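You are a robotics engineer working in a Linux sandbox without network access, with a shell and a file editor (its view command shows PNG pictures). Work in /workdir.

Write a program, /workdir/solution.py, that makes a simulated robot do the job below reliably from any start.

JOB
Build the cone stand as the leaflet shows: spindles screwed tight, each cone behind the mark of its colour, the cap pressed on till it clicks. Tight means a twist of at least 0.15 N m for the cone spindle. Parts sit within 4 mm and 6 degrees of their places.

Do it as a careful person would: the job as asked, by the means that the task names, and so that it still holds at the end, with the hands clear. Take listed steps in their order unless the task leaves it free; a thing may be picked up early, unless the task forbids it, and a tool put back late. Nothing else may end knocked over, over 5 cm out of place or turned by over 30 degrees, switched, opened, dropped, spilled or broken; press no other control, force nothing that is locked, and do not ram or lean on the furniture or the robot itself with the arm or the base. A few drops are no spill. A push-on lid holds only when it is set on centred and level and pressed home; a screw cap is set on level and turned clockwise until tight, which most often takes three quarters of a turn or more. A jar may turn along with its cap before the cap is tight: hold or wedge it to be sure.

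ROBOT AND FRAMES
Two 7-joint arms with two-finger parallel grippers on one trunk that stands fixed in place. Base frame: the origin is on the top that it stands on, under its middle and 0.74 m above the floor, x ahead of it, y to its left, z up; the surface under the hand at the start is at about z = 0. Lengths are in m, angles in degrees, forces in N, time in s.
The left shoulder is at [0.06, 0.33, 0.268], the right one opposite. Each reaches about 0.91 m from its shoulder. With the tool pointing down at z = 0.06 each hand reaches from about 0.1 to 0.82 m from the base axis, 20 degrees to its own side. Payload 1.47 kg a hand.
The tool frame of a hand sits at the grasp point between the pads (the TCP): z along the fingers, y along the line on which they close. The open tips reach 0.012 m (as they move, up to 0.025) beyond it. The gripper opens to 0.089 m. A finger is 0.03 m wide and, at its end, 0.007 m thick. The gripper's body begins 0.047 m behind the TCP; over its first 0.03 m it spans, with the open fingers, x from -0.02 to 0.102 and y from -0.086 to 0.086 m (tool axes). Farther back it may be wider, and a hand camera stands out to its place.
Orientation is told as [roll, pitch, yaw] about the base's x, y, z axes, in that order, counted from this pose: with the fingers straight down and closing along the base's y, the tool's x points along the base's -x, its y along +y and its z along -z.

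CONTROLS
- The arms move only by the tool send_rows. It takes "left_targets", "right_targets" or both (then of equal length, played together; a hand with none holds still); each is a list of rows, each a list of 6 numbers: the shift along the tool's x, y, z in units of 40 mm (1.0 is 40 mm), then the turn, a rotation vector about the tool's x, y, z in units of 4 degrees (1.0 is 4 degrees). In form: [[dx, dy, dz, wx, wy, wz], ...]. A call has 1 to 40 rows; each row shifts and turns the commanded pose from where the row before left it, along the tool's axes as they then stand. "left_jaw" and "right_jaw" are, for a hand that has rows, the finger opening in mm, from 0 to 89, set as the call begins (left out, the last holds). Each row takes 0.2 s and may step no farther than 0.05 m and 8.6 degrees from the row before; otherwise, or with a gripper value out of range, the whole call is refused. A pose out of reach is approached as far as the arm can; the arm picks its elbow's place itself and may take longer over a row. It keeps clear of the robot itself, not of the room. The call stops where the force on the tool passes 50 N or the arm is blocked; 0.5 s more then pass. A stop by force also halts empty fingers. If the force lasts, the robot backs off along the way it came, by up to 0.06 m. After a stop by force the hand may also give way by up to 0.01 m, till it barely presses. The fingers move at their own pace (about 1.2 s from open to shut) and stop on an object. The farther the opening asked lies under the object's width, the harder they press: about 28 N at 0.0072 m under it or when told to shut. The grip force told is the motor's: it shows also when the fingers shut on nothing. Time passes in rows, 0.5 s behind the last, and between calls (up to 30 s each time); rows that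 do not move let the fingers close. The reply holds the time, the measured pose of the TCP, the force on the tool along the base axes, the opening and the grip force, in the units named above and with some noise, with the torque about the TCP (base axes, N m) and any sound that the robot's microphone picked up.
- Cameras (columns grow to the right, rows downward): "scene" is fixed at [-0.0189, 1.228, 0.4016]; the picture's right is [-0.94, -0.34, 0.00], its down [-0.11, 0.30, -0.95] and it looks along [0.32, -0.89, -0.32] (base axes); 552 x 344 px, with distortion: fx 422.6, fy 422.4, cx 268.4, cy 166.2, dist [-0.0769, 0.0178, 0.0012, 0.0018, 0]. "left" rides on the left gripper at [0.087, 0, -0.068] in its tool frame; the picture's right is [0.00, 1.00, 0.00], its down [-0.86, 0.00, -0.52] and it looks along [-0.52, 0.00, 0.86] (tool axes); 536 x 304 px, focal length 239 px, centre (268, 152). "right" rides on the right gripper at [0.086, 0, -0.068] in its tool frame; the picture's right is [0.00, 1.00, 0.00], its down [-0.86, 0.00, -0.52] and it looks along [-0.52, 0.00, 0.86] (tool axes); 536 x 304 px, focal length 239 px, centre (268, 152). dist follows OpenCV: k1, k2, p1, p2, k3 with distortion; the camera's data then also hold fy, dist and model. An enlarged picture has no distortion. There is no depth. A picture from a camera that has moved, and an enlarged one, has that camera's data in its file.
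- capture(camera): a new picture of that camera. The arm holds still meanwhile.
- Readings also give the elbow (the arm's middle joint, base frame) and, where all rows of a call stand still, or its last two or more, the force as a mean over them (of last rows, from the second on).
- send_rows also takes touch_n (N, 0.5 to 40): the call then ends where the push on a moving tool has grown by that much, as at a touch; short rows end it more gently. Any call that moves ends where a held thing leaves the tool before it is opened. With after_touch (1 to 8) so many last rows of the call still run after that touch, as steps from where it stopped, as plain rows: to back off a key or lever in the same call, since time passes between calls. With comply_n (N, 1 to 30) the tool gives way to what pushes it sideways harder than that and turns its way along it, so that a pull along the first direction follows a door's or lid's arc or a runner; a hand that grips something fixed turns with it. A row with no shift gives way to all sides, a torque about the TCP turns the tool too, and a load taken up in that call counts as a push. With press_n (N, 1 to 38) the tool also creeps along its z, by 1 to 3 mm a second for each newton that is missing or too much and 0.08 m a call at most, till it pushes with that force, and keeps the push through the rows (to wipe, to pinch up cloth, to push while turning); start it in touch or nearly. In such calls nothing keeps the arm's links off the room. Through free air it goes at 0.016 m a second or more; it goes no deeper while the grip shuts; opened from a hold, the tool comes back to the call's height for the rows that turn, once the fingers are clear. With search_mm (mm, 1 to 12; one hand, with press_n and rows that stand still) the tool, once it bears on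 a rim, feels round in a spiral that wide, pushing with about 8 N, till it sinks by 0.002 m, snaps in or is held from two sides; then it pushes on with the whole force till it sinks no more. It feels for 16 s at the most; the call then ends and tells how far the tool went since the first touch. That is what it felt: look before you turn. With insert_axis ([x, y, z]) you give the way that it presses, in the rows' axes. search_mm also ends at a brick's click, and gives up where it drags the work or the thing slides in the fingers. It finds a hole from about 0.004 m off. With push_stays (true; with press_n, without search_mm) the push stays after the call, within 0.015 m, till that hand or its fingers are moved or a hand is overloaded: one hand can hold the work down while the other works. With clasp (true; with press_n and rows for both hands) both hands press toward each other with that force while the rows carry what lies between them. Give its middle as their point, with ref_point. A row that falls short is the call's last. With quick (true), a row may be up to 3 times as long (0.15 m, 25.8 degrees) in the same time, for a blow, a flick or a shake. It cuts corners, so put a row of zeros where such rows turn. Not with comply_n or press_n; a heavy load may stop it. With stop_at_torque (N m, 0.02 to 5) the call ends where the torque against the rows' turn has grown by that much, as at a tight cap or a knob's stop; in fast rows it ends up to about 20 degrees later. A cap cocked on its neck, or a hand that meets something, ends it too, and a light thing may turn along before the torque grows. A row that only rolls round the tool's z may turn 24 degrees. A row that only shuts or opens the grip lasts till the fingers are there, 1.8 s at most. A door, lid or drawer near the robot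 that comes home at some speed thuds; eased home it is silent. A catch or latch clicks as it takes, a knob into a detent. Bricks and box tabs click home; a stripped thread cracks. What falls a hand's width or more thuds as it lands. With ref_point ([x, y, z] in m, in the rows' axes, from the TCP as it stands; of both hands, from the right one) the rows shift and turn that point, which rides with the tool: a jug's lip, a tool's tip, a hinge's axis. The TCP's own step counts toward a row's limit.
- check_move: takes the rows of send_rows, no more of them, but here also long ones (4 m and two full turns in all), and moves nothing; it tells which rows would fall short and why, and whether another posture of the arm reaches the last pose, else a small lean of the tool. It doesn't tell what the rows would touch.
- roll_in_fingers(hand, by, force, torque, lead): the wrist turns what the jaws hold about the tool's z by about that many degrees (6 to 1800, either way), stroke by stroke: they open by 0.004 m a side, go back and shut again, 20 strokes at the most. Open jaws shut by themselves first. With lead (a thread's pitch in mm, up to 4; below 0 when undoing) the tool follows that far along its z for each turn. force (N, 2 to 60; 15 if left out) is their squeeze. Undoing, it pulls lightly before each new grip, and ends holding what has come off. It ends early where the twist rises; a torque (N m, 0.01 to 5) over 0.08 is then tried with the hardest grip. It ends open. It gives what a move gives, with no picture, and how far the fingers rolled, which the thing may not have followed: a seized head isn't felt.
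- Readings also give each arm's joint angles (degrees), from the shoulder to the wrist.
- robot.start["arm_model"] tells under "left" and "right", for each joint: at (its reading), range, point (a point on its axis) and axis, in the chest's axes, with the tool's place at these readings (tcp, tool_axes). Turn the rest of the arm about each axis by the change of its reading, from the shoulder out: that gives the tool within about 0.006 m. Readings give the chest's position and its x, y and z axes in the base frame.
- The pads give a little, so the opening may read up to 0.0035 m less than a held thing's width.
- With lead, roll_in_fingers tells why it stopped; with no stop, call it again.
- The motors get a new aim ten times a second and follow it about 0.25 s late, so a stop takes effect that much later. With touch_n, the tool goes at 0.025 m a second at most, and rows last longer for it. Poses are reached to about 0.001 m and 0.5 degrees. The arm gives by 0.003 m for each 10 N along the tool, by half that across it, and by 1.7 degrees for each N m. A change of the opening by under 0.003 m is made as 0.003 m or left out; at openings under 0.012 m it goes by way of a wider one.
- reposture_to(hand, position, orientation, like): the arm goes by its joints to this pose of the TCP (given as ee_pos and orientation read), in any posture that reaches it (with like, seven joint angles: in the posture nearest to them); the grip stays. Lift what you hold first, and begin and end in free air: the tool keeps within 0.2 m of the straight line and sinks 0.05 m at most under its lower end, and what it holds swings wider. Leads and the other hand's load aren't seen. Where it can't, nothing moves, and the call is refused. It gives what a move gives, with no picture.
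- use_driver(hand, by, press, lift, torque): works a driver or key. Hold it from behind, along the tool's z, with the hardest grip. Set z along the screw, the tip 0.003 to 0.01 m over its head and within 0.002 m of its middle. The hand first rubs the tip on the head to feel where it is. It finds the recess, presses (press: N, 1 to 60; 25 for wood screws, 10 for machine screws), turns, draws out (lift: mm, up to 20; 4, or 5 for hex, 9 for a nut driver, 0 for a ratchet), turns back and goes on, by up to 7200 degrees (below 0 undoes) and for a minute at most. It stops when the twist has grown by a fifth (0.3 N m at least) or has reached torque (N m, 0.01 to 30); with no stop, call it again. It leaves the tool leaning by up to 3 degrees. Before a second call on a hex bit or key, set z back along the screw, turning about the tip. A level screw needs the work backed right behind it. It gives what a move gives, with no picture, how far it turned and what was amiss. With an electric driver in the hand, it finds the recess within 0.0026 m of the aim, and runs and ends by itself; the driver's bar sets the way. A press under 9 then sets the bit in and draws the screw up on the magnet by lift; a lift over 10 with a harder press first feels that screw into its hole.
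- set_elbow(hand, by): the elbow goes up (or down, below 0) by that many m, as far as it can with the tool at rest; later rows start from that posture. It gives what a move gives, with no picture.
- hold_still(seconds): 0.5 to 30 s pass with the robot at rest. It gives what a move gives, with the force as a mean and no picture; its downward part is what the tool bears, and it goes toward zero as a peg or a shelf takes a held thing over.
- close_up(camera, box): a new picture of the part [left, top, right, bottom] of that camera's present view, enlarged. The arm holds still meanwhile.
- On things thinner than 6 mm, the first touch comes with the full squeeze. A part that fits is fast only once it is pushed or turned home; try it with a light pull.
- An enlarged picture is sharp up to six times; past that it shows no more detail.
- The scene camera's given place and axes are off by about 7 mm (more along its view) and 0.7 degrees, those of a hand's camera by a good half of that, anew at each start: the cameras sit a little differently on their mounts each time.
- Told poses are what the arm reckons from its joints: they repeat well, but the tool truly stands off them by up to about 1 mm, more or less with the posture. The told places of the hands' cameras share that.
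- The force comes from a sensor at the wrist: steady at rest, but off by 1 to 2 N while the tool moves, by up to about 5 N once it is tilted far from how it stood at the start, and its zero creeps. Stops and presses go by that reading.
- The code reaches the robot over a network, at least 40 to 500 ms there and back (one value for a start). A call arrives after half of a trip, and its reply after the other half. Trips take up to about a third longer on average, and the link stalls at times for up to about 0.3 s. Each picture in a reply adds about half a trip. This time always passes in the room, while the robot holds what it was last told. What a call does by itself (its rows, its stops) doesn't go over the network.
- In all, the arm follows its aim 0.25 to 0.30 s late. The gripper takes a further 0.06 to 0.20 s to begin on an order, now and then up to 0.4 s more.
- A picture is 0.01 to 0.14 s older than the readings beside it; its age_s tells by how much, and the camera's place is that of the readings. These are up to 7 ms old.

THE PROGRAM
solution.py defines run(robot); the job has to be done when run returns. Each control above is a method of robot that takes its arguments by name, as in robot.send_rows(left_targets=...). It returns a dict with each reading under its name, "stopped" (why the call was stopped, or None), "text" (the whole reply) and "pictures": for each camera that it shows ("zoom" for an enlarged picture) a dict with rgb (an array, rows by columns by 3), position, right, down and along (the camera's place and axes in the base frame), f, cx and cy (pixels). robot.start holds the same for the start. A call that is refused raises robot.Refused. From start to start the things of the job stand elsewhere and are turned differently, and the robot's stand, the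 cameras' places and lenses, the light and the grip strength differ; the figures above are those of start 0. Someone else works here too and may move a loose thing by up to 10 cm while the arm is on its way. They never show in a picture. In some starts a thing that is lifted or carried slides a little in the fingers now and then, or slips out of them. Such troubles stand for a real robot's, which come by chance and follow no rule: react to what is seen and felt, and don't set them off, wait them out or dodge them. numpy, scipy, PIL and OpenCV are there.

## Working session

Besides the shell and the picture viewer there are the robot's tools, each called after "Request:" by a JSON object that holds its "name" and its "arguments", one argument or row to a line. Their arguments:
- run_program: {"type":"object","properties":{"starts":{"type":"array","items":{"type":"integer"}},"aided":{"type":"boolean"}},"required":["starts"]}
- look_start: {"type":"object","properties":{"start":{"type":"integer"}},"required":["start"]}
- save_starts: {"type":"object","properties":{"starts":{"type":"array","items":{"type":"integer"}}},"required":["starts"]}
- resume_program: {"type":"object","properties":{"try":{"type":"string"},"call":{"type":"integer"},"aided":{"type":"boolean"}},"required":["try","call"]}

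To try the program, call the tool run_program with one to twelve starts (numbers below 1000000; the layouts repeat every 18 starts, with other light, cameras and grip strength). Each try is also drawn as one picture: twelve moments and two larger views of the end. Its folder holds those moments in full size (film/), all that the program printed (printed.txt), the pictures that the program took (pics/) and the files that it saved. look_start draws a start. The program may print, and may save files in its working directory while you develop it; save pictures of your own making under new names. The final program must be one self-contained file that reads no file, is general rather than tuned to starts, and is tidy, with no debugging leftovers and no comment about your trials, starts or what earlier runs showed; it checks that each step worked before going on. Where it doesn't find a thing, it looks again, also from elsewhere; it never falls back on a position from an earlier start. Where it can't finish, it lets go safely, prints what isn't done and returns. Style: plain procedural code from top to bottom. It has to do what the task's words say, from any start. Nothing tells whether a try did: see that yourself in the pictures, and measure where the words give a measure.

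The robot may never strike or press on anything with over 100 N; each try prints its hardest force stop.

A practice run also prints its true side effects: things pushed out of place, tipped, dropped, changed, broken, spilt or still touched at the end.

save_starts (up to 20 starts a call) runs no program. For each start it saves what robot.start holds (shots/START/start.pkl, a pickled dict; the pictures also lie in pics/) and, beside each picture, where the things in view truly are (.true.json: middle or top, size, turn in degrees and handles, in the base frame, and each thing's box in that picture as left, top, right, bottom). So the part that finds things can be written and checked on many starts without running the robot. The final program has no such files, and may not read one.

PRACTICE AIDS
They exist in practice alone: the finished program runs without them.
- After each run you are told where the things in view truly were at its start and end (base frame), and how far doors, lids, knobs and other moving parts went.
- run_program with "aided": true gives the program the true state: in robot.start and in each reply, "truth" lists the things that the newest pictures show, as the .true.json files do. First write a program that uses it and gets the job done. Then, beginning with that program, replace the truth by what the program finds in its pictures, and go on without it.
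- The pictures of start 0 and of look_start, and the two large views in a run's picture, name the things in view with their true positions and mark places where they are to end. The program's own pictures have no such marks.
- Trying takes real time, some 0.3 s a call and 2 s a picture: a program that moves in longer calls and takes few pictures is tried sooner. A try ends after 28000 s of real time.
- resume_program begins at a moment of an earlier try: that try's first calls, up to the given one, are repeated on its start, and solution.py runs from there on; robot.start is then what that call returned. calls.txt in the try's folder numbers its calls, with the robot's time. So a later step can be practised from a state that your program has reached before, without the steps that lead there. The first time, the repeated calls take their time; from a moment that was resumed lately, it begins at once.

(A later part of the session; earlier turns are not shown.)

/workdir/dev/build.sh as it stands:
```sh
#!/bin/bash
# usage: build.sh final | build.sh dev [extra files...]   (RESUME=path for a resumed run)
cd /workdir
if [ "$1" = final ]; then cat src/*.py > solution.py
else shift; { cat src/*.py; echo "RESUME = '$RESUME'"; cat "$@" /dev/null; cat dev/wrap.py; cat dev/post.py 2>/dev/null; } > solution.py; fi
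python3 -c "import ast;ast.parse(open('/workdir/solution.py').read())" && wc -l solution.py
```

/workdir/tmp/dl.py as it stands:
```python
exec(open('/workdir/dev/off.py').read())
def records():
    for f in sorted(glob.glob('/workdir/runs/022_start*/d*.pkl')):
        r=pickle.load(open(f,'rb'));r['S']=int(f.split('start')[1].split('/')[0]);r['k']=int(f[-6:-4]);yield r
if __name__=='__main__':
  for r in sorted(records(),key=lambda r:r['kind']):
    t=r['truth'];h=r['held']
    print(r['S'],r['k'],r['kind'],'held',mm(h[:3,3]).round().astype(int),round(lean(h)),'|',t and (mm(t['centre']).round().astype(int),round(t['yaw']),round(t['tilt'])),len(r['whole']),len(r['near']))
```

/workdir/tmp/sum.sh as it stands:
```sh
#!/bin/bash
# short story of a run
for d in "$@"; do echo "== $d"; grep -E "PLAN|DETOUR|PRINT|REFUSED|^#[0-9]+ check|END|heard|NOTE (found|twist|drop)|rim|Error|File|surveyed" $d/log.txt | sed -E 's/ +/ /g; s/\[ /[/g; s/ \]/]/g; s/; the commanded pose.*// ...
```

```bash
cd /workdir && cat tmp/d2.py | head -60; (timeout 560 python3 tmp/dry.py "[8,16,17]" > tmp/dryA.txt 2>&1 &  timeout 560 python3 tmp/dry.py "[5,8,10,13]" 3 > tmp/dryB.txt 2>&1; wait); cat tmp/dryA.txt tmp/dryB.txt | cut -c1-170
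```

```text
__name__='x'
exec(open('/workdir/tmp/dl.py').read())
def setup(r):
    run=(22,r['S']);state.greys=dict(r['greys']);state.bulges=r['bulges'];state.area=r['area']
    W=[load(run,n) for n in r['whole']];F=[load(run,n,False) for n in r['fine']];N=[load(run,n,False) for n in r['near']]
    state.main=W[0].hand;state.base=state.things[0];state.things[r['index']].lost=True
    return W,F,N
def err(t,r):
    T=r['truth'];return f"d {mm(middle(t)-T['centre']).round().astype(int)} lean {lean(t.pose):.0f}/{T['tilt']} ev {t.evidence:.2f}"
if sys.argv[0].endswith('d2.py'):
  for r in sorted(records(),key=lambda r:r['kind']):
    if not eval(sys.argv[1]): continue
    W,F,N=setup(r);t0=time.time();kind=r['kind'];W=W[:int(os.environ.get('NV',4))]
    P=coloured_poses(kind,W,middle(new_thing(kind,r['held'])));P+=[t.pose for t in detect(kind,W)[:3]];t1=time.time()
    out=[]
    for p in P:
        ts=[match_fallen(kind,q,W) for q in look_alikes(kind,p)[:2 if kind=='cap' else 9]]
        out.append((max(ts,key=lambda t:t.evidence),p))
    out.sort(key=lambda o:-o[0].evidence)
    s=f"{r['S']} {r['k']} {kind} n{len(P)} "
    if out:
        b,p=out[0];s+=f"seed {mm(middle(new_thing(kind,p))-r['truth']['centre']).round().astype(int)} "+err(b,r)+f" next {[round(o[0].evidence,2) for o in out[1:]]}"
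        F=F+N
        if F:
            ts=sorted((match_fallen(kind,q,F) for q in look_alikes(kind,b.pose)),key=lambda t:-t.evidence)
            rival=[t.evidence for t in ts if t.pose[:3,2]@ts[0].pose[:3,2]<.9]
            s+=' | '+err(ts[0],r)+f" rival {max(rival,default=0):.2f}"
            pickle.dump(ts[0].pose,open(f"/workdir/tmp/fit_{r['S']}_{r['k']}.pkl",'wb'))
    print(' '.join(s.split()).replace('np.float64',''),f"{t1-t0:.0f}/{time.time()-t1:.0f}s",flush=True)
layout 8 idle at [-81.3 498.5 650. ]
      narrow 27.5 [399.  136.  314.4]
   pick spindle tilt -105 cost 0.9 [-13. -34.  -1. 166.   3.  58.  15.]
   detour spindle 94 [121.6 108. ] 5.6
   pick spindle tilt -55 cost 2.8 [   8.   41.   54.  108.    1.   67. -120.]
   end [ 135.4 -536.7  650. ] time 76
layout 16 idle at [ 135.4 -536.9  650. ]
   pick spindle tilt 90 cost 3.2 [ 22. -42.  -0. 171.  -0.  54.  -2.]
   detour spindle 94 [293.3 692.5] 5.3
   pick spindle tilt -65 cost 2.4 [-129.   27.   53.  118.    5.   59. -120.]
   pick spindle tilt -105 cost 2.1 [ 29. -35.   1. 169. -14.  46. -86.]
   detour spindle 94 [293.3 692.5] 5.3
   pick spindle tilt -65 cost 2.4 [-129.   27.   53.  118.    5.   59. -120.]
   end [135.4 536.5 650. ] time 96
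layout 17 idle at [ 135.  -536.8  650. ]
   pick spindle tilt -65 cost 3.0 [ -2. -33.  65. 158.   3.  47. 105.]
   pick bar tilt -20 cost 4.3 [ 30. -55.  37. 172.  43.  80.  24.]
   end [135.  536.6 650. ] time 66
layout 5 idle at [ 135.1 -536.7  650. ]
   pick spindle tilt 90 cost 6.9 [ 39. -45.  -8. 177. -35.  41. -22.]
   detour spindle 94 [321.6  70. ] 8.3
   pick spindle tilt -65 cost 3.1 [  -1.   27.   34.  107.    1.   74. -147.]
   end [135.1 536.7 650. ] time 75
layout 8 idle at [-81.3 498.5 650. ]
      narrow 27.5 [399.  136.  314.4]
   pick spindle tilt -105 cost 0.5 [-20. -24.  -1. 159.   2.  56.   9.]
   detour spindle 94 [ 480.8 -365.3] 5.7
   pick spindle tilt -55 cost 2.9 [ -76.   41.   52.  106.   -0.   71. -124.]
   end [ 135.4 -536.7  650. ] time 75
layout 10 idle at [280.  329.9 650. ]
   pick spindle tilt -55 cost 3.0 [-117.   39.   92.  152.   -1.   37.  -99.]
   pick spindle tilt 75 cost 3.7 [  3.  20.  -3. 110.  15.  65.  33.]
   detour spindle 94 [ 441.8 -299.3] 5.7
   pick spindle tilt -65 cost 2.5 [ -88.   24.   69.  130.    4.   56. -120.]
   end [ 135.2 -536.8  650. ] time 85
layout 13 idle at [ 135.3 -536.8  650. ]
   pick spindle tilt -65 cost 3.5 [-112.   63.  106.  171.  -44.   45.  -54.]
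   shove spindle cost 5.5 [332.4 316.9  31. ] [336.7 192.9  31. ] lean 28 [ 30. -43.  -4. 178. -43.  45. -33.]
   pick spindle tilt -55 cost 3.4 [100.  32. -50. 114.  -0.  76. 140.]
   end [135.3 536.6 650. ] time 77
```

```bash
cd /workdir && rm -rf tmp/src_run024 && cp -r src tmp/src_run024 && dev/build.sh dev
```

```text
2383 solution.py
```

Request:
{"name": "run_program", "arguments": {
  "starts": [108,109,113,115,116,117,118,120,121,123,124,125],
  "aided": true
}}

```text
start 108: the program ran to its end; ended at 1069 s after 652 calls; force stops 0; side effects: none; picture: runs/024_start108/film.png
truly, at the start (base frame, m): cone dish middle [0.206, 0.694, 0.007], turned -67.0 degrees; thread cone middle [0.378, 0.373, 0.084], turned 3.0 degrees; cone dish middle [0.384, 0.706, 0.007], turned 2.0 degrees; thread cone middle [0.402, 0.495, 0.084], turned 12.0 degrees; lower pole middle [0.385, 0.275, 0.087], turned -90.0 degrees; upper pole middle [0.385, 0.185, 0.094], turned -90.0 degrees; thread guide bar middle [0.231, 0.037, 0.008], turned -13.0 degrees; cone spindle middle [0.326, 0.293, 0.048], turned 1.0 degrees; cone spindle middle [0.274, 0.195, 0.048], turned -2.0 degrees; pole cap middle [0.16, 0.202, 0.009], turned 53.0 degrees; leaflet middle [0.62, 0.361, 0.133], turned -89.0 degrees; base foam middle [0.29, -0.145, 0.012], turned 0.0 degrees; cone stand base middle [0.225, 0.4, 0.026], turned -90.0 degrees; latex layer middle [0.29, -0.233, 0.012], turned 0.0 degrees; pocket spring middle [0.355, -0.324, 0.05], turned 70.0 degrees
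truly, at the end (base frame, m): cone dish middle [0.225, 0.486, 0.025], turned -83.0 degrees; thread cone middle [0.226, 0.485, 0.105], turned 42.0 degrees; cone dish middle [0.224, 0.314, 0.025], turned -19.0 degrees; thread cone middle [0.226, 0.315, 0.105], turned -22.0 degrees; lower pole middle [0.225, 0.4, 0.093], turned -90.0 degrees; upper pole middle [0.225, 0.4, 0.222], turned -90.0 degrees; thread guide bar middle [0.226, 0.4, 0.288], turned 89.0 degrees; pole cap middle [0.225, 0.4, 0.305], turned -156.0 degrees
Trouble: the dish slipped out of the fingers.
The spindle is tight at 0.21 N m.
Trouble: the spindle slipped out of the fingers.
The spindle is tight at 0.21 N m.

start 109: the program ran to its end; ended at 1312 s after 756 calls; force stops 0; side effects: none; picture: runs/024_start109/film.png
truly, at the start (base frame, m): cone dish middle [0.12, 0.804, 0.007], turned -10.0 degrees; thread cone middle [0.363, 0.428, 0.084], turned 1.0 degrees; cone dish middle [0.325, 0.795, 0.007], turned 176.0 degrees; thread cone middle [0.388, 0.586, 0.084], turned 14.0 degrees; lower pole middle [0.385, 0.325, 0.087], turned -90.0 degrees; upper pole middle [0.385, 0.235, 0.094], turned -90.0 degrees; thread guide bar middle [0.376, 0.093, 0.008], turned 3.0 degrees; cone spindle middle [0.27, 0.245, 0.048], turned 20.0 degrees; cone spindle middle [0.33, 0.259, 0.01], turned -102.0 degrees; leaflet middle [0.591, 0.408, 0.133], turned -93.0 degrees; base foam middle [0.29, -0.095, 0.012], turned 0.0 degrees; cone stand base middle [0.225, 0.45, 0.026], turned -90.0 degrees; latex layer middle [0.29, -0.183, 0.012], turned 0.0 degrees; pocket spring middle [0.355, -0.274, 0.05], turned 70.0 degrees
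truly, at the end (base frame, m): cone dish middle [0.225, 0.364, 0.025], turned -52.0 degrees; thread cone middle [0.225, 0.536, 0.105], turned 36.0 degrees; cone dish middle [0.224, 0.536, 0.025], turned -131.0 degrees; thread cone middle [0.226, 0.365, 0.105], turned -73.0 degrees; lower pole middle [0.225, 0.45, 0.093], turned 0.0 degrees; upper pole middle [0.225, 0.45, 0.222], turned -90.0 degrees; thread guide bar middle [0.225, 0.451, 0.288], turned 90.0 degrees; pole cap middle [0.225, 0.45, 0.305], turned 162.0 degrees
Trouble: the dish slipped out of the fingers.
Trouble: the dish slipped out of the fingers.
The spindle is tight at 0.18 N m.
The spindle is tight at 0.17 N m.
Trouble: the red cone jams above its place.

start 113: the program ran to its end; ended at 978 s after 546 calls; force stops 0; side effects: none; picture: runs/024_start113/film.png
truly, at the start (base frame, m): cone dish middle [0.22, 0.649, 0.007], turned 81.0 degrees; thread cone middle [0.359, 0.376, 0.084], turned 3.0 degrees; cone dish middle [0.384, 0.732, 0.007], turned -24.0 degrees; thread cone middle [0.377, 0.525, 0.084], turned 21.0 degrees; lower pole middle [0.385, 0.275, 0.087], turned -90.0 degrees; upper pole middle [0.385, 0.185, 0.094], turned -90.0 degrees; thread guide bar middle [0.239, 0.03, 0.008], turned -126.0 degrees; cone spindle middle [0.267, 0.187, 0.048], turned 29.0 degrees; cone spindle middle [0.337, 0.203, 0.01], turned -80.0 degrees; leaflet middle [0.599, 0.371, 0.133], turned -99.0 degrees; cone stand base middle [0.225, 0.4, 0.026], turned -90.0 degrees; base foam middle [0.29, -0.145, 0.012], turned 0.0 degrees; latex layer middle [0.29, -0.233, 0.012], turned 0.0 degrees; pocket spring middle [0.355, -0.324, 0.05], turned 70.0 degrees
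truly, at the end (base frame, m): cone dish middle [0.225, 0.486, 0.025], turned 72.0 degrees; thread cone middle [0.225, 0.485, 0.105], turned 36.0 degrees; cone dish middle [0.224, 0.315, 0.025], turned -108.0 degrees; thread cone middle [0.226, 0.315, 0.105], turned -31.0 degrees; lower pole middle [0.225, 0.4, 0.093], turned -90.0 degrees; upper pole middle [0.225, 0.4, 0.222], turned -90.0 degrees; thread guide bar middle [0.225, 0.399, 0.288], turned 89.0 degrees; pole cap middle [0.225, 0.4, 0.305], turned -176.0 degrees
The spindle is tight at 0.25 N m.
The spindle is tight at 0.26 N m.

start 115: the program ran to its end; ended at 1038 s after 581 calls; force stops 0; side effects: none; picture: runs/024_start115/film.png
truly, at the start (base frame, m): cone dish middle [0.167, 0.726, 0.007], turned -118.0 degrees; thread cone middle [0.387, 0.422, 0.084], turned 3.0 degrees; cone dish middle [0.351, 0.765, 0.007], turned 136.0 degrees; thread cone middle [0.378, 0.567, 0.084], turned 22.0 degrees; lower pole middle [0.385, 0.325, 0.087], turned -90.0 degrees; upper pole middle [0.385, 0.235, 0.094], turned -90.0 degrees; thread guide bar middle [0.288, 0.095, 0.008], turned 35.0 degrees; cone spindle middle [0.242, 0.254, 0.01], turned -150.0 degrees; cone spindle middle [0.303, 0.247, 0.048], turned 7.0 degrees; cone stand base middle [0.225, 0.45, 0.026], turned -90.0 degrees; base foam middle [0.29, -0.095, 0.012], turned 0.0 degrees; latex layer middle [0.29, -0.183, 0.012], turned 0.0 degrees; pocket spring middle [0.355, -0.274, 0.05], turned 70.0 degrees
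truly, at the end (base frame, m): cone dish middle [0.224, 0.365, 0.025], turned -141.0 degrees; thread cone middle [0.225, 0.536, 0.105], turned 31.0 degrees; cone dish middle [0.225, 0.536, 0.025], turned 133.0 degrees; thread cone middle [0.226, 0.365, 0.105], turned -12.0 degrees; lower pole middle [0.225, 0.45, 0.093], turned 0.0 degrees; upper pole middle [0.225, 0.451, 0.222], turned -1.0 degrees; thread guide bar middle [0.225, 0.451, 0.288], turned 89.0 degrees; pole cap middle [0.225, 0.451, 0.305], turned 134.0 degrees
The spindle is tight at 0.19 N m.
The spindle is tight at 0.21 N m.
Trouble: the upper pole has slid between the fingers, or its place has shifted.

start 116: the program ran to its end; ended at 922 s after 568 calls; force stops 0; side effects: none; picture: runs/024_start116/film.png
truly, at the start (base frame, m): cone dish middle [0.155, 0.216, 0.007], turned -88.0 degrees; thread cone middle [0.407, -0.18, 0.084], turned -14.0 degrees; cone dish middle [0.399, 0.136, 0.007], turned -99.0 degrees; thread cone middle [0.407, -0.04, 0.084], turned -163.0 degrees; lower pole middle [0.385, -0.275, 0.087], turned -90.0 degrees; upper pole middle [0.385, -0.365, 0.094], turned -90.0 degrees; thread guide bar middle [0.186, -0.532, 0.008], turned 34.0 degrees; cone spindle middle [0.254, -0.362, 0.01], turned 149.0 degrees; cone spindle middle [0.205, -0.414, 0.048], turned 22.0 degrees; leaflet middle [0.603, -0.12, 0.133], turned -95.0 degrees; base foam middle [0.29, -0.695, 0.012], turned 0.0 degrees; latex layer middle [0.29, -0.783, 0.012], turned 0.0 degrees; cone stand base middle [0.225, -0.15, 0.026], turned -90.0 degrees; pocket spring middle [0.355, -0.874, 0.05], turned 70.0 degrees; pocket spring middle [0.355, -0.958, 0.05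], turned 0.0 degrees
truly, at the end (base frame, m): cone dish middle [0.225, -0.234, 0.025], turned -54.0 degrees; thread cone middle [0.225, -0.063, 0.105], turned 21.0 degrees; cone dish middle [0.224, -0.064, 0.025], turned -77.0 degrees; thread cone middle [0.225, -0.235, 0.105], turned -173.0 degrees; lower pole middle [0.225, -0.15, 0.093], turned 0.0 degrees; upper pole middle [0.225, -0.15, 0.222], turned 1.0 degrees; thread guide bar middle [0.225, -0.15, 0.288], turned -90.0 degrees; pole cap middle [0.225, -0.15, 0.305], turned 30.0 degrees
Trouble: no clear way for the right hand.
The spindle is tight at 0.25 N m.
The spindle is tight at 0.23 N m.

start 117: the program ran to its end; ended at 904 s after 525 calls; force stops 0; side effects: none; picture: runs/024_start117/film.png
truly, at the start (base frame, m): cone dish middle [0.208, 0.749, 0.007], turned -112.0 degrees; thread cone middle [0.359, 0.389, 0.084], turned 3.0 degrees; cone dish middle [0.409, 0.737, 0.007], turned -56.0 degrees; thread cone middle [0.418, 0.532, 0.084], turned -178.0 degrees; lower pole middle [0.385, 0.275, 0.087], turned -90.0 degrees; upper pole middle [0.385, 0.185, 0.094], turned -90.0 degrees; thread guide bar middle [0.14, 0.026, 0.008], turned 51.0 degrees; cone spindle middle [0.135, 0.183, 0.048], turned 31.0 degrees; cone spindle middle [0.277, 0.175, 0.01], turned 169.0 degrees; pole cap middle [0.198, 0.157, 0.009], turned 4.0 degrees; leaflet middle [0.604, 0.403, 0.133], turned -93.0 degrees; cone stand base middle [0.225, 0.4, 0.026], turned -90.0 degrees; base foam middle [0.29, -0.145, 0.012], turned 0.0 degrees; latex layer middle [0.29, -0.233, 0.012], turned 0.0 degrees; pocket spring middle [0.355, -0.324, 0.05], turned 70.0 degrees
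truly, at the end (base frame, m): cone dish middle [0.224, 0.315, 0.025], turned 149.0 degrees; thread cone middle [0.226, 0.485, 0.105], turned 45.0 degrees; cone dish middle [0.225, 0.485, 0.025], turned -55.0 degrees; thread cone middle [0.226, 0.315, 0.105], turned 115.0 degrees; lower pole middle [0.225, 0.4, 0.093], turned -90.0 degrees; upper pole middle [0.225, 0.4, 0.222], turned -90.0 degrees; thread guide bar middle [0.225, 0.4, 0.288], turned -91.0 degrees; pole cap middle [0.225, 0.4, 0.305], turned 147.0 degrees
The spindle is tight at 0.25 N m.
The spindle is tight at 0.26 N m.

start 118: the program ran to its end; ended at 900 s after 540 calls; force stops 0; side effects: none; picture: runs/024_start118/film.png
truly, at the start (base frame, m): cone dish middle [0.09, 0.084, 0.007], turned -130.0 degrees; thread cone middle [0.393, -0.065, 0.084], turned 41.0 degrees; cone dish middle [0.219, 0.199, 0.007], turned 170.0 degrees; thread cone middle [0.301, 0.03, 0.084], turned 65.0 degrees; lower pole middle [0.467, -0.134, 0.087], turned -45.0 degrees; upper pole middle [0.53, -0.198, 0.094], turned -45.0 degrees; thread guide bar middle [0.596, -0.335, 0.008], turned 55.0 degrees; cone spindle middle [0.423, -0.273, 0.01], turned -102.0 degrees; cone spindle middle [0.495, -0.251, 0.01], turned -41.0 degrees; pole cap middle [0.288, -0.386, 0.009], turned 27.0 degrees; leaflet middle [0.549, 0.066, 0.133], turned -48.0 degrees; cone stand base middle [0.265, -0.159, 0.026], turned -45.0 degrees
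truly, at the end (base frame, m): cone dish middle [0.325, -0.219, 0.025], turned -169.0 degrees; thread cone middle [0.206, -0.098, 0.105], turned 49.0 degrees; cone dish middle [0.205, -0.099, 0.025], turned 154.0 degrees; thread cone middle [0.326, -0.219, 0.105], turned 31.0 degrees; lower pole middle [0.265, -0.159, 0.093], turned -135.0 degrees; upper pole middle [0.265, -0.158, 0.222], turned -46.0 degrees; thread guide bar middle [0.265, -0.159, 0.288], turned -46.0 degrees; pole cap middle [0.265, -0.159, 0.305], turned -5.0 degrees
The spindle is tight at 0.30 N m.
The spindle is tight at 0.26 N m.

start 120: the program ran to its end; ended at 1186 s after 631 calls; force stops 0; side effects: none; picture: runs/024_start120/film.png
truly, at the start (base frame, m): cone dish middle [0.146, 0.704, 0.007], turned 106.0 degrees; thread cone middle [0.382, 0.453, 0.084], turned -20.0 degrees; cone dish middle [0.436, 0.805, 0.007], turned 126.0 degrees; thread cone middle [0.395, 0.596, 0.084], turned -165.0 degrees; lower pole middle [0.385, 0.325, 0.087], turned -90.0 degrees; upper pole middle [0.385, 0.235, 0.094], turned -90.0 degrees; thread guide bar middle [0.362, 0.122, 0.008], turned 17.0 degrees; cone spindle middle [0.254, 0.235, 0.01], turned 145.0 degrees; cone spindle middle [0.332, 0.24, 0.01], turned 99.0 degrees; pole cap middle [0.149, 0.218, 0.009], turned -35.0 degrees; leaflet middle [0.607, 0.482, 0.133], turned -96.0 degrees; cone stand base middle [0.225, 0.45, 0.026], turned -90.0 degrees; base foam middle [0.29, -0.095, 0.012], turned 0.0 degrees; pocket spring middle [0.355, -0.274, 0.05], turned 70.0 degrees; latex layer middle [0.29, -0.183, 0.012], turned 0.0 degrees; leaflet middle [0.609, -0.4, 0.133], turned -90.0 degrees
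truly, at the end (base frame, m): cone dish middle [0.225, 0.365, 0.025], turned 46.0 degrees; thread cone middle [0.225, 0.536, 0.105], turned 9.0 degrees; cone dish middle [0.225, 0.536, 0.025], turned 123.0 degrees; thread cone middle [0.226, 0.365, 0.105], turned 166.0 degrees; lower pole middle [0.225, 0.45, 0.093], turned 0.0 degrees; upper pole middle [0.226, 0.45, 0.222], turned -91.0 degrees; thread guide bar middle [0.226, 0.45, 0.288], turned 89.0 degrees; pole cap middle [0.226, 0.45, 0.305], turned 107.0 degrees
The spindle is tight at 0.25 N m.
The spindle is tight at 0.25 N m.

start 121: the program ran to its end; ended at 713 s after 526 calls; force stops 0; side effects: ts spindle is still touched; picture: runs/024_start121/film.png
truly, at the start (base frame, m): cone dish middle [0.061, 0.763, 0.007], turned -124.0 degrees; thread cone middle [0.416, 0.425, 0.084], turned -9.0 degrees; cone dish middle [0.3, 0.8, 0.007], turned -43.0 degrees; thread cone middle [0.4, 0.567, 0.084], turned 30.0 degrees; lower pole middle [0.385, 0.325, 0.087], turned -90.0 degrees; upper pole middle [0.385, 0.235, 0.094], turned -90.0 degrees; thread guide bar middle [0.159, 0.088, 0.008], turned -88.0 degrees; cone spindle middle [0.247, 0.21, 0.01], turned 83.0 degrees; cone spindle middle [0.343, 0.25, 0.01], turned -88.0 degrees; pole cap middle [0.292, 0.234, 0.009], turned 2.0 degrees; base foam middle [0.29, -0.095, 0.012], turned 0.0 degrees; leaflet middle [0.613, 0.417, 0.133], turned -95.0 degrees; latex layer middle [0.29, -0.183, 0.012], turned 0.0 degrees; pocket spring middle [0.355, -0.274, 0.05], turned 70.0 degrees; cone stand base middle [0.225, 0.45, 0.026], turned -90.0 degrees
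truly, at the end (base frame, m): cone dish middle [0.224, 0.365, 0.025], turned 151.0 degrees; thread cone middle [0.416, 0.425, 0.084], turned -9.0 degrees; cone dish middle [0.225, 0.536, 0.025], turned -56.0 degrees; thread cone middle [0.4, 0.567, 0.084], turned 30.0 degrees; lower pole middle [0.385, 0.325, 0.087], turned -90.0 degrees; upper pole middle [0.385, 0.235, 0.094], turned -90.0 degrees; thread guide bar middle [0.159, 0.088, 0.008], turned -88.0 degrees; cone spindle middle [0.225, 0.535, 0.079], turned 56.0 degrees; cone spindle middle [0.459, 0.145, 0.629], turned 172.0 degrees; pole cap middle [0.292, 0.234, 0.009], turned 2.0 degrees
The spindle is tight at 0.25 N m.
Trouble: no clear way for the left hand.
Trouble: no clear way for the left hand.
Trouble: no clear way for the left hand.
Trouble: no clear way for the left hand.
Trouble: no clear way for the left hand.
Trouble: no clear way for the left hand.
Trouble: no clear way for the left hand.
Trouble: no clear way for the left hand.
Trouble: no clear way for the left hand.
Trouble: no clear way for the left hand.
Trouble: no clear way for the left hand.
Trouble: no clear way for the left hand.
Trouble: no clear way for the left hand.
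Trouble: no clear way for the left hand.
Trouble: no clear way for the left hand.
Not done: the spindle on the second stud.
Not done: the yellow cone on the first stud.
Not done: the red cone on the second stud.
Not done: the lower pole.
Not done: the upper pole.
Not done: the bar.
Not done: the cap.

start 123: the program ran to its end; ended at 935 s after 558 calls; force stops 0; side effects: none; picture: runs/024_start123/film.png
truly, at the start (base frame, m): cone dish middle [0.109, 0.684, 0.007], turned -100.0 degrees; thread cone middle [0.375, 0.414, 0.084], turned -105.0 degrees; cone dish middle [0.393, 0.767, 0.007], turned -145.0 degrees; thread cone middle [0.375, 0.56, 0.084], turned 25.0 degrees; lower pole middle [0.385, 0.325, 0.087], turned -90.0 degrees; upper pole middle [0.385, 0.235, 0.094], turned -90.0 degrees; thread guide bar middle [0.247, 0.142, 0.008], turned -176.0 degrees; cone spindle middle [0.231, 0.25, 0.01], turned -151.0 degrees; cone spindle middle [0.329, 0.204, 0.048], turned 20.0 degrees; pole cap middle [0.194, 0.192, 0.009], turned -22.0 degrees; base foam middle [0.29, -0.095, 0.012], turned 0.0 degrees; cone stand base middle [0.225, 0.45, 0.026], turned -90.0 degrees; latex layer middle [0.29, -0.183, 0.012], turned 0.0 degrees; pocket spring middle [0.355, -0.274, 0.05], turned 70.0 degrees
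truly, at the end (base frame, m): cone dish middle [0.225, 0.364, 0.025], turned -138.0 degrees; thread cone middle [0.225, 0.537, 0.105], turned -58.0 degrees; cone dish middle [0.224, 0.536, 0.025], turned -152.0 degrees; thread cone middle [0.225, 0.365, 0.105], turned 9.0 degrees; lower pole middle [0.225, 0.45, 0.093], turned 0.0 degrees; upper pole middle [0.225, 0.45, 0.222], turned -90.0 degrees; thread guide bar middle [0.225, 0.45, 0.288], turned -90.0 degrees; pole cap middle [0.225, 0.45, 0.305], turned 119.0 degrees
The spindle is tight at 0.25 N m.
The spindle is tight at 0.22 N m.

start 124: the program ran to its end; ended at 979 s after 574 calls; force stops 0; side effects: none; picture: runs/024_start124/film.png
truly, at the start (base frame, m): cone dish middle [0.163, 0.726, 0.007], turned 134.0 degrees; thread cone middle [0.383, 0.429, 0.084], turned -3.0 degrees; cone dish middle [0.388, 0.741, 0.007], turned 95.0 degrees; thread cone middle [0.382, 0.568, 0.084], turned 39.0 degrees; lower pole middle [0.385, 0.325, 0.087], turned -90.0 degrees; upper pole middle [0.385, 0.235, 0.094], turned -90.0 degrees; thread guide bar middle [0.399, 0.143, 0.008], turned 146.0 degrees; cone spindle middle [0.248, 0.258, 0.01], turned -23.0 degrees; cone spindle middle [0.321, 0.259, 0.01], turned 54.0 degrees; pole cap middle [0.176, 0.216, 0.009], turned 3.0 degrees; leaflet middle [0.586, 0.442, 0.133], turned -95.0 degrees; cone stand base middle [0.225, 0.45, 0.026], turned -90.0 degrees; base foam middle [0.29, -0.095, 0.012], turned 0.0 degrees; latex layer middle [0.29, -0.183, 0.012], turned 0.0 degrees; pocket spring middle [0.355, -0.274, 0.05], turned 70.0 degrees
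truly, at the end (base frame, m): cone dish middle [0.225, 0.534, 0.025], turned 116.0 degrees; thread cone middle [0.226, 0.536, 0.105], turned 28.0 degrees; cone dish middle [0.225, 0.365, 0.025], turned 78.0 degrees; thread cone middle [0.226, 0.364, 0.105], turned 32.0 degrees; lower pole middle [0.225, 0.45, 0.093], turned 0.0 degrees; upper pole middle [0.225, 0.45, 0.222], turned -91.0 degrees; thread guide bar middle [0.225, 0.45, 0.288], turned -91.0 degrees; pole cap middle [0.225, 0.45, 0.305], turned 151.0 degrees
Trouble: the dish is not where it was.
The spindle is tight at 0.21 N m.
The spindle is tight at 0.22 N m.

start 125: the program ran to its end; ended at 910 s after 525 calls; force stops 0; side effects: none; picture: runs/024_start125/film.png
truly, at the start (base frame, m): cone dish middle [0.1, 0.729, 0.007], turned 20.0 degrees; thread cone middle [0.364, 0.37, 0.084], turned 2.0 degrees; cone dish middle [0.38, 0.666, 0.007], turned 154.0 degrees; thread cone middle [0.403, 0.509, 0.084], turned 34.0 degrees; lower pole middle [0.385, 0.275, 0.087], turned -90.0 degrees; upper pole middle [0.385, 0.185, 0.094], turned -90.0 degrees; thread guide bar middle [0.042, 0.159, 0.008], turned -9.0 degrees; cone spindle middle [0.226, 0.203, 0.048], turned -10.0 degrees; cone spindle middle [0.309, 0.178, 0.01], turned -129.0 degrees; pole cap middle [0.082, 0.23, 0.009], turned -29.0 degrees; leaflet middle [0.61, 0.36, 0.133], turned -89.0 degrees; cone stand base middle [0.225, 0.4, 0.026], turned -90.0 degrees; base foam middle [0.29, -0.145, 0.012], turned 0.0 degrees; latex layer middle [0.29, -0.233, 0.012], turned 0.0 degrees; pocket spring middle [0.355, -0.324, 0.05], turned 70.0 degrees
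truly, at the end (base frame, m): cone dish middle [0.224, 0.315, 0.025], turned -85.0 degrees; thread cone middle [0.225, 0.486, 0.105], turned 43.0 degrees; cone dish middle [0.225, 0.486, 0.025], turned 155.0 degrees; thread cone middle [0.225, 0.315, 0.105], turned -7.0 degrees; lower pole middle [0.225, 0.4, 0.093], turned -90.0 degrees; upper pole middle [0.225, 0.4, 0.222], turned -90.0 degrees; thread guide bar middle [0.225, 0.4, 0.288], turned 89.0 degrees; pole cap middle [0.225, 0.4, 0.305], turned 85.0 degrees
The spindle is tight at 0.25 N m.
The spindle is tight at 0.25 N m.
Trouble: the cap has slid between the fingers, or its place has shifted.
Trouble: the cap has slid between the fingers, or its place has shifted.
```

```bash
cd /workdir; W=220 tmp/sum.sh runs/024_start121 | head -50; grep -n "PLAN pick spindle" runs/024_start121/log.txt
```

```text
== runs/024_start121
CHECKPOINT 45 surveyed real 228
PLAN pick spindle left tilt -105 cost 1.5 at [241.3 164.9 13.3] lean 94 [43. -34. 2. 167. -9. 55. -46.]
DETOUR to [277.8 697.8 13.3] lean 94 cost 5.6 [-58. 8. -3. 137. -19. 34. -86.]
PLAN pick spindle left tilt -65 cost 2.4 at [280.7 701.6 13.3] lean 94 [-131. 28. 53. 118. 4. 59. -120.]
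NOTE twist 0.02 rest -0.01
NOTE twist 0.25 rest -0.02
PRINT The spindle is tight at 0.25 N m.
PLAN shove spindle cost 6.7 [337.5 178.9 31.] [336. 222.9 31.] lean 28 [58. -16. -6. 157. -40. 50. -10.]
NOTE found spindle [339.7 331.8 13.3] lean 94
PLAN shove spindle cost 7.3 [329.6 351.6 31.2] [333.5 307.7 31.2] lean 40 [25. -28. 12. 172. -45. 52. -22.]
NOTE found spindle [343.2 295.1 13.3] lean 94
PLAN pick spindle left tilt 90 cost 8.5 at [343.2 295.1 13.3] lean 94 [-47. -38. 46. 160. -135. -34. 53.]
DETOUR to [273.2 174.9 13.3] lean 94 cost 9.9 [39. -20. -0. 165. -4. 38. -38.]
#327 reposture_to {'like': [15, -63, 6, 163, -58, 20, -12]} REFUSED the robot refused: it found no way there; nothing moved
#328 reposture_to {'like': [-1, -52, 11, 151, -84, 4, 15]} REFUSED the robot refused: it found no way there; nothing moved
#329 reposture_to {'like': [-1, -52, 11, 149, -84, 7, 15]} REFUSED the robot refused: it found no way there; nothing moved
#331 reposture_to {'like': [-6, -52, 13, 145, -82, 4, 15]} REFUSED the robot refused: it found no way there; nothing moved
#333 reposture_to {'like': [-9, -51, 13, 137, -85, 1, 18]} REFUSED the robot refused: it found no way there; nothing moved
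#336 reposture_to {'like': [1, -45, 10, 125, -65, 25, 4]} REFUSED the robot refused: it found no way there; nothing moved
#337 reposture_to {'like': [3, -43, 9, 121, -68, 28, 7]} REFUSED the robot refused: it found no way there; nothing moved
#338 reposture_to {'like': [3, -42, 9, 118, -68, 30, 7]} REFUSED the robot refused: it found no way there; nothing moved
#339 reposture_to {'like': [4, -40, 9, 114, -69, 33, 7]} REFUSED the robot refused: it found no way there; nothing moved
PRINT Trouble: no clear way for the left hand.
DETOUR to [449.7 194.9 13.3] lean 94 cost 5.7 [27. 5. -5. 139. -5. 37. -74.]
#341 reposture_to {'like': [10, -27, 0, 132, -54, 19, -21]} REFUSED the robot refused: it found no way there; nothing moved
#342 reposture_to {'like': [5, -28, 6, 130, -54, 23, -21]} REFUSED the robot refused: it found no way there; nothing moved
#343 reposture_to {'like': [7, -30, 4, 128, -54, 27, -21]} REFUSED the robot refused: it found no way there; nothing moved
#344 reposture_to {'like': [8, -31, 3, 126, -54, 30, -21]} REFUSED the robot refused: it found no way there; nothing moved
#345 reposture_to {'like': [3, -31, 8, 123, -52, 33, -22]} REFUSED the robot refused: it found no way there; nothing moved
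#346 reposture_to {'like': [4, -31, 7, 119, -52, 36, -22]} REFUSED the robot refused: it found no way there; nothing moved
#347 reposture_to {'like': [-2, -37, 8, 120, -69, 22, -4]} REFUSED the robot refused: it found no way there; nothing moved
#348 reposture_to {'like': [0, -36, 7, 117, -69, 24, -4]} REFUSED the robot refused: it found no way there; nothing moved
#349 reposture_to {'like': [-2, -35, 10, 114, -70, 27, -4]} REFUSED the robot refused: it found no way there; nothing moved
#350 reposture_to {'like': [8, -33, -1, 109, -70, 30, -4]} REFUSED the robot refused: it found no way there; nothing moved
#351 reposture_to {'like': [3, -31, 5, 103, -71, 35, -4]} REFUSED the robot refused: it found no way there; nothing moved
PRINT Trouble: no clear way for the left hand.
DETOUR to [449.7 194.9 13.3] lean 94 cost 5.7 [29. 5. -7. 139. -5. 37. -74.]
#353 reposture_to {'like': [10, -27, 1, 132, -54, 19, -21]} REFUSED the robot refused: it found no way there; nothing moved
#354 reposture_to {'like': [5, -28, 6, 130, -54, 23, -21]} REFUSED the robot refused: it found no way there; nothing moved
#355 reposture_to {'like': [7, -30, 5, 128, -54, 27, -21]} REFUSED the robot refused: it found no way there; nothing moved
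#356 reposture_to {'like': [8, -31, 3, 126, -54, 30, -21]} REFUSED the robot refused: it found no way there; nothing moved
#357 reposture_to {'like': [3, -31, 8, 123, -52, 33, -22]} REFUSED the robot refused: it found no way there; nothing moved
#358 reposture_to {'like': [4, -31, 7, 119, -52, 36, -22]} REFUSED the robot refused: it found no way there; nothing moved
#359 reposture_to {'like': [-2, -37, 8, 120, -69, 22, -4]} REFUSED the robot refused: it found no way there; nothing moved
#360 reposture_to {'like': [-1, -36, 7, 117, -69, 24, -4]} REFUSED the robot refused: it found no way there; nothing moved
#361 reposture_to {'like': [-3, -35, 10, 114, -70, 28, -4]} REFUSED the robot refused: it found no way there; nothing moved
#362 reposture_to {'like': [7, -33, 0, 109, -70, 30, -4]} REFUSED the robot refused: it found no way there; nothing moved
#363 reposture_to {'like': [3, -30, 5, 103, -71, 35, -4]} REFUSED the robot refused: it found no way there; nothing moved
PRINT Trouble: no clear way for the left hand.
102:PLAN pick spindle left tilt -105 cost 1.5 at [241.3 164.9  13.3] lean 94 [ 43. -34.   2. 167.  -9.  55. -46.]
127:PLAN pick spindle left tilt -65 cost 2.4 at [280.7 701.6  13.3] lean 94 [-131.   28.   53.  118.    4.   59. -120.]
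302:PLAN pick spindle left tilt 90 cost 8.5 at [343.2 295.1  13.3] lean 94 [ -47.  -38.   46.  160. -135.  -34.   53.]
```

```bash
cd /workdir && grep -n -B14 -A8 "no clear way" runs/024_start116/log.txt | cut -c1-260
```

```text
70-   seated dish [224.5 -64.6  18.4] lean 0.1
71-#78 t136 send_r r {targets: 1, jaw: 40.0} p[224.4 -64.9  48.2] F[0.0, -0.1, 0.0] M[0.02, -0.02, 0.0] g40.3 q[ 56 -8  3 161  1 27 -12]  
72-#79 t138 send_r r {targets: 6} p[224.  -65.2 133.1] F[-0.1, 0.0, 0.0] M[0.0, -0.02, -0.01] g40.3 q[ 55 -23  3 156  2 47 -13]  
73-   match o11 v19 dish sup 0.98 n 97 share 0.80 d [-0.5  0.3  1. ] [-0.1 -0.1  0. ] at [224.6 -64.1  19. ]
74-CHECKPOINT 80 done dish real 350
75-PLAN pick dish right tilt -10 cost 0.5 at [156.7 215.7   0. ] lean 0 [76. 33.  2. 89.  3. 68. 21.]
76-#82 t146 repost r {like: [59, 5, 10, 123, 1, 57, 4]} p[221.5  92.6 156.5] F[-0.3, -0.2, 0.1] M[0.01, -0.05, 0.0] g40.3 q[ 57  5 11 122  1 57  5]  
77-#83 reposture_to {'like': [76, 33, 2, 89, 3, 68, 21]} REFUSED the robot refused: it found no way there; nothing moved
78-#84 reposture_to {'like': [77, 31, 2, 86, 3, 73, 21]} REFUSED the robot refused: it found no way there; nothing moved
79-#85 t148 send_r r {targets: 1} p[221.4  92.4 195.2] F[-0.2, -0.2, -0.1] M[0.01, -0.03, -0.01] g40.3 q[ 57  2 11 119  2 63  4]  
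80-#86 reposture_to {'like': [77, 29, 0, 82, 4, 79, 21]} REFUSED the robot refused: it found no way there; nothing moved
81-#87 t149 send_r r {targets: 2} p[220.9  92.  234.9] F[-0.4, 0.0, -0.2] M[-0.01, -0.07, -0.01] g40.3 q[ 57  0 12 115  2 70  4]  
82-#88 t150 repost r {like: [50, 14, 22, 95, 4, 77, 12]} p[206.8 166.4 255.6] F[-0.1, 0.1, 0.0] M[-0.02, -0.02, 0.0] g40.3 q[49 14 23 96 4 77 12]  
83-#89 reposture_to {'like': [78, 28, -1, 76, 4, 85, 21]} REFUSED the robot refused: it found no way there; nothing moved
84:PRINT Trouble: no clear way for the right hand.
85-PLAN pick dish right tilt -10 cost 1.9 at [156.7 215.7   0. ] lean 0 [ 74.  25.   1. 103.  12.  55.  72.]
86-#90 t157 repost r {like: [74, 25, 1, 103, 12, 55, 72]} p[175.  214.3 114.8] F[-0.4, -0.3, 0.4] M[0.03, -0.07, -0.01] g40.3 q[ 72 25  3 103 11 54 72]  
87-#91 t158 send_r r {targets: 1} p[175.  214.3 114.8] F[-0.4, -0.1, -0.1] M[0.01, -0.07, -0.01] g40.3 q[ 72 25  3 103 11 54 72]  
88-   match o12 v21 dish sup 1.00 n 110 share 0.85 d [-0.8  0.   0. ] [ 0.  0. -0.] at [155.9 215.7   0. ]
89-#95 t161 send_r r {targets: 9, touch_n: 5} p[167.3 214.9  75. ] F[0.1, -0.1, 0.1] M[0.01, 0.01, -0.01] g40.3 q[ 72 28  4 105 11 49 72]  
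90-   match o13 v22 dish sup 1.00 n 100 share 0.77 d [0.2 0.  0. ] [ 0.  0. -0.] at [156.1 215.8   0. ]
91-#97 t165 send_r r {targets: 15, touch_n: 5} p[159.6 215.7  30.6] F[0.0, -0.1, 0.2] M[0.01, -0.01, -0.01] g40.3 q[ 73 33  4 106 11 43 72]  
92-   match o14 v23 dish sup 1.00 n 96 share 0.74 d [-0.3 -0.2  0. ] [ 0.  0. -0.] at [155.8 215.6   0. ]
```

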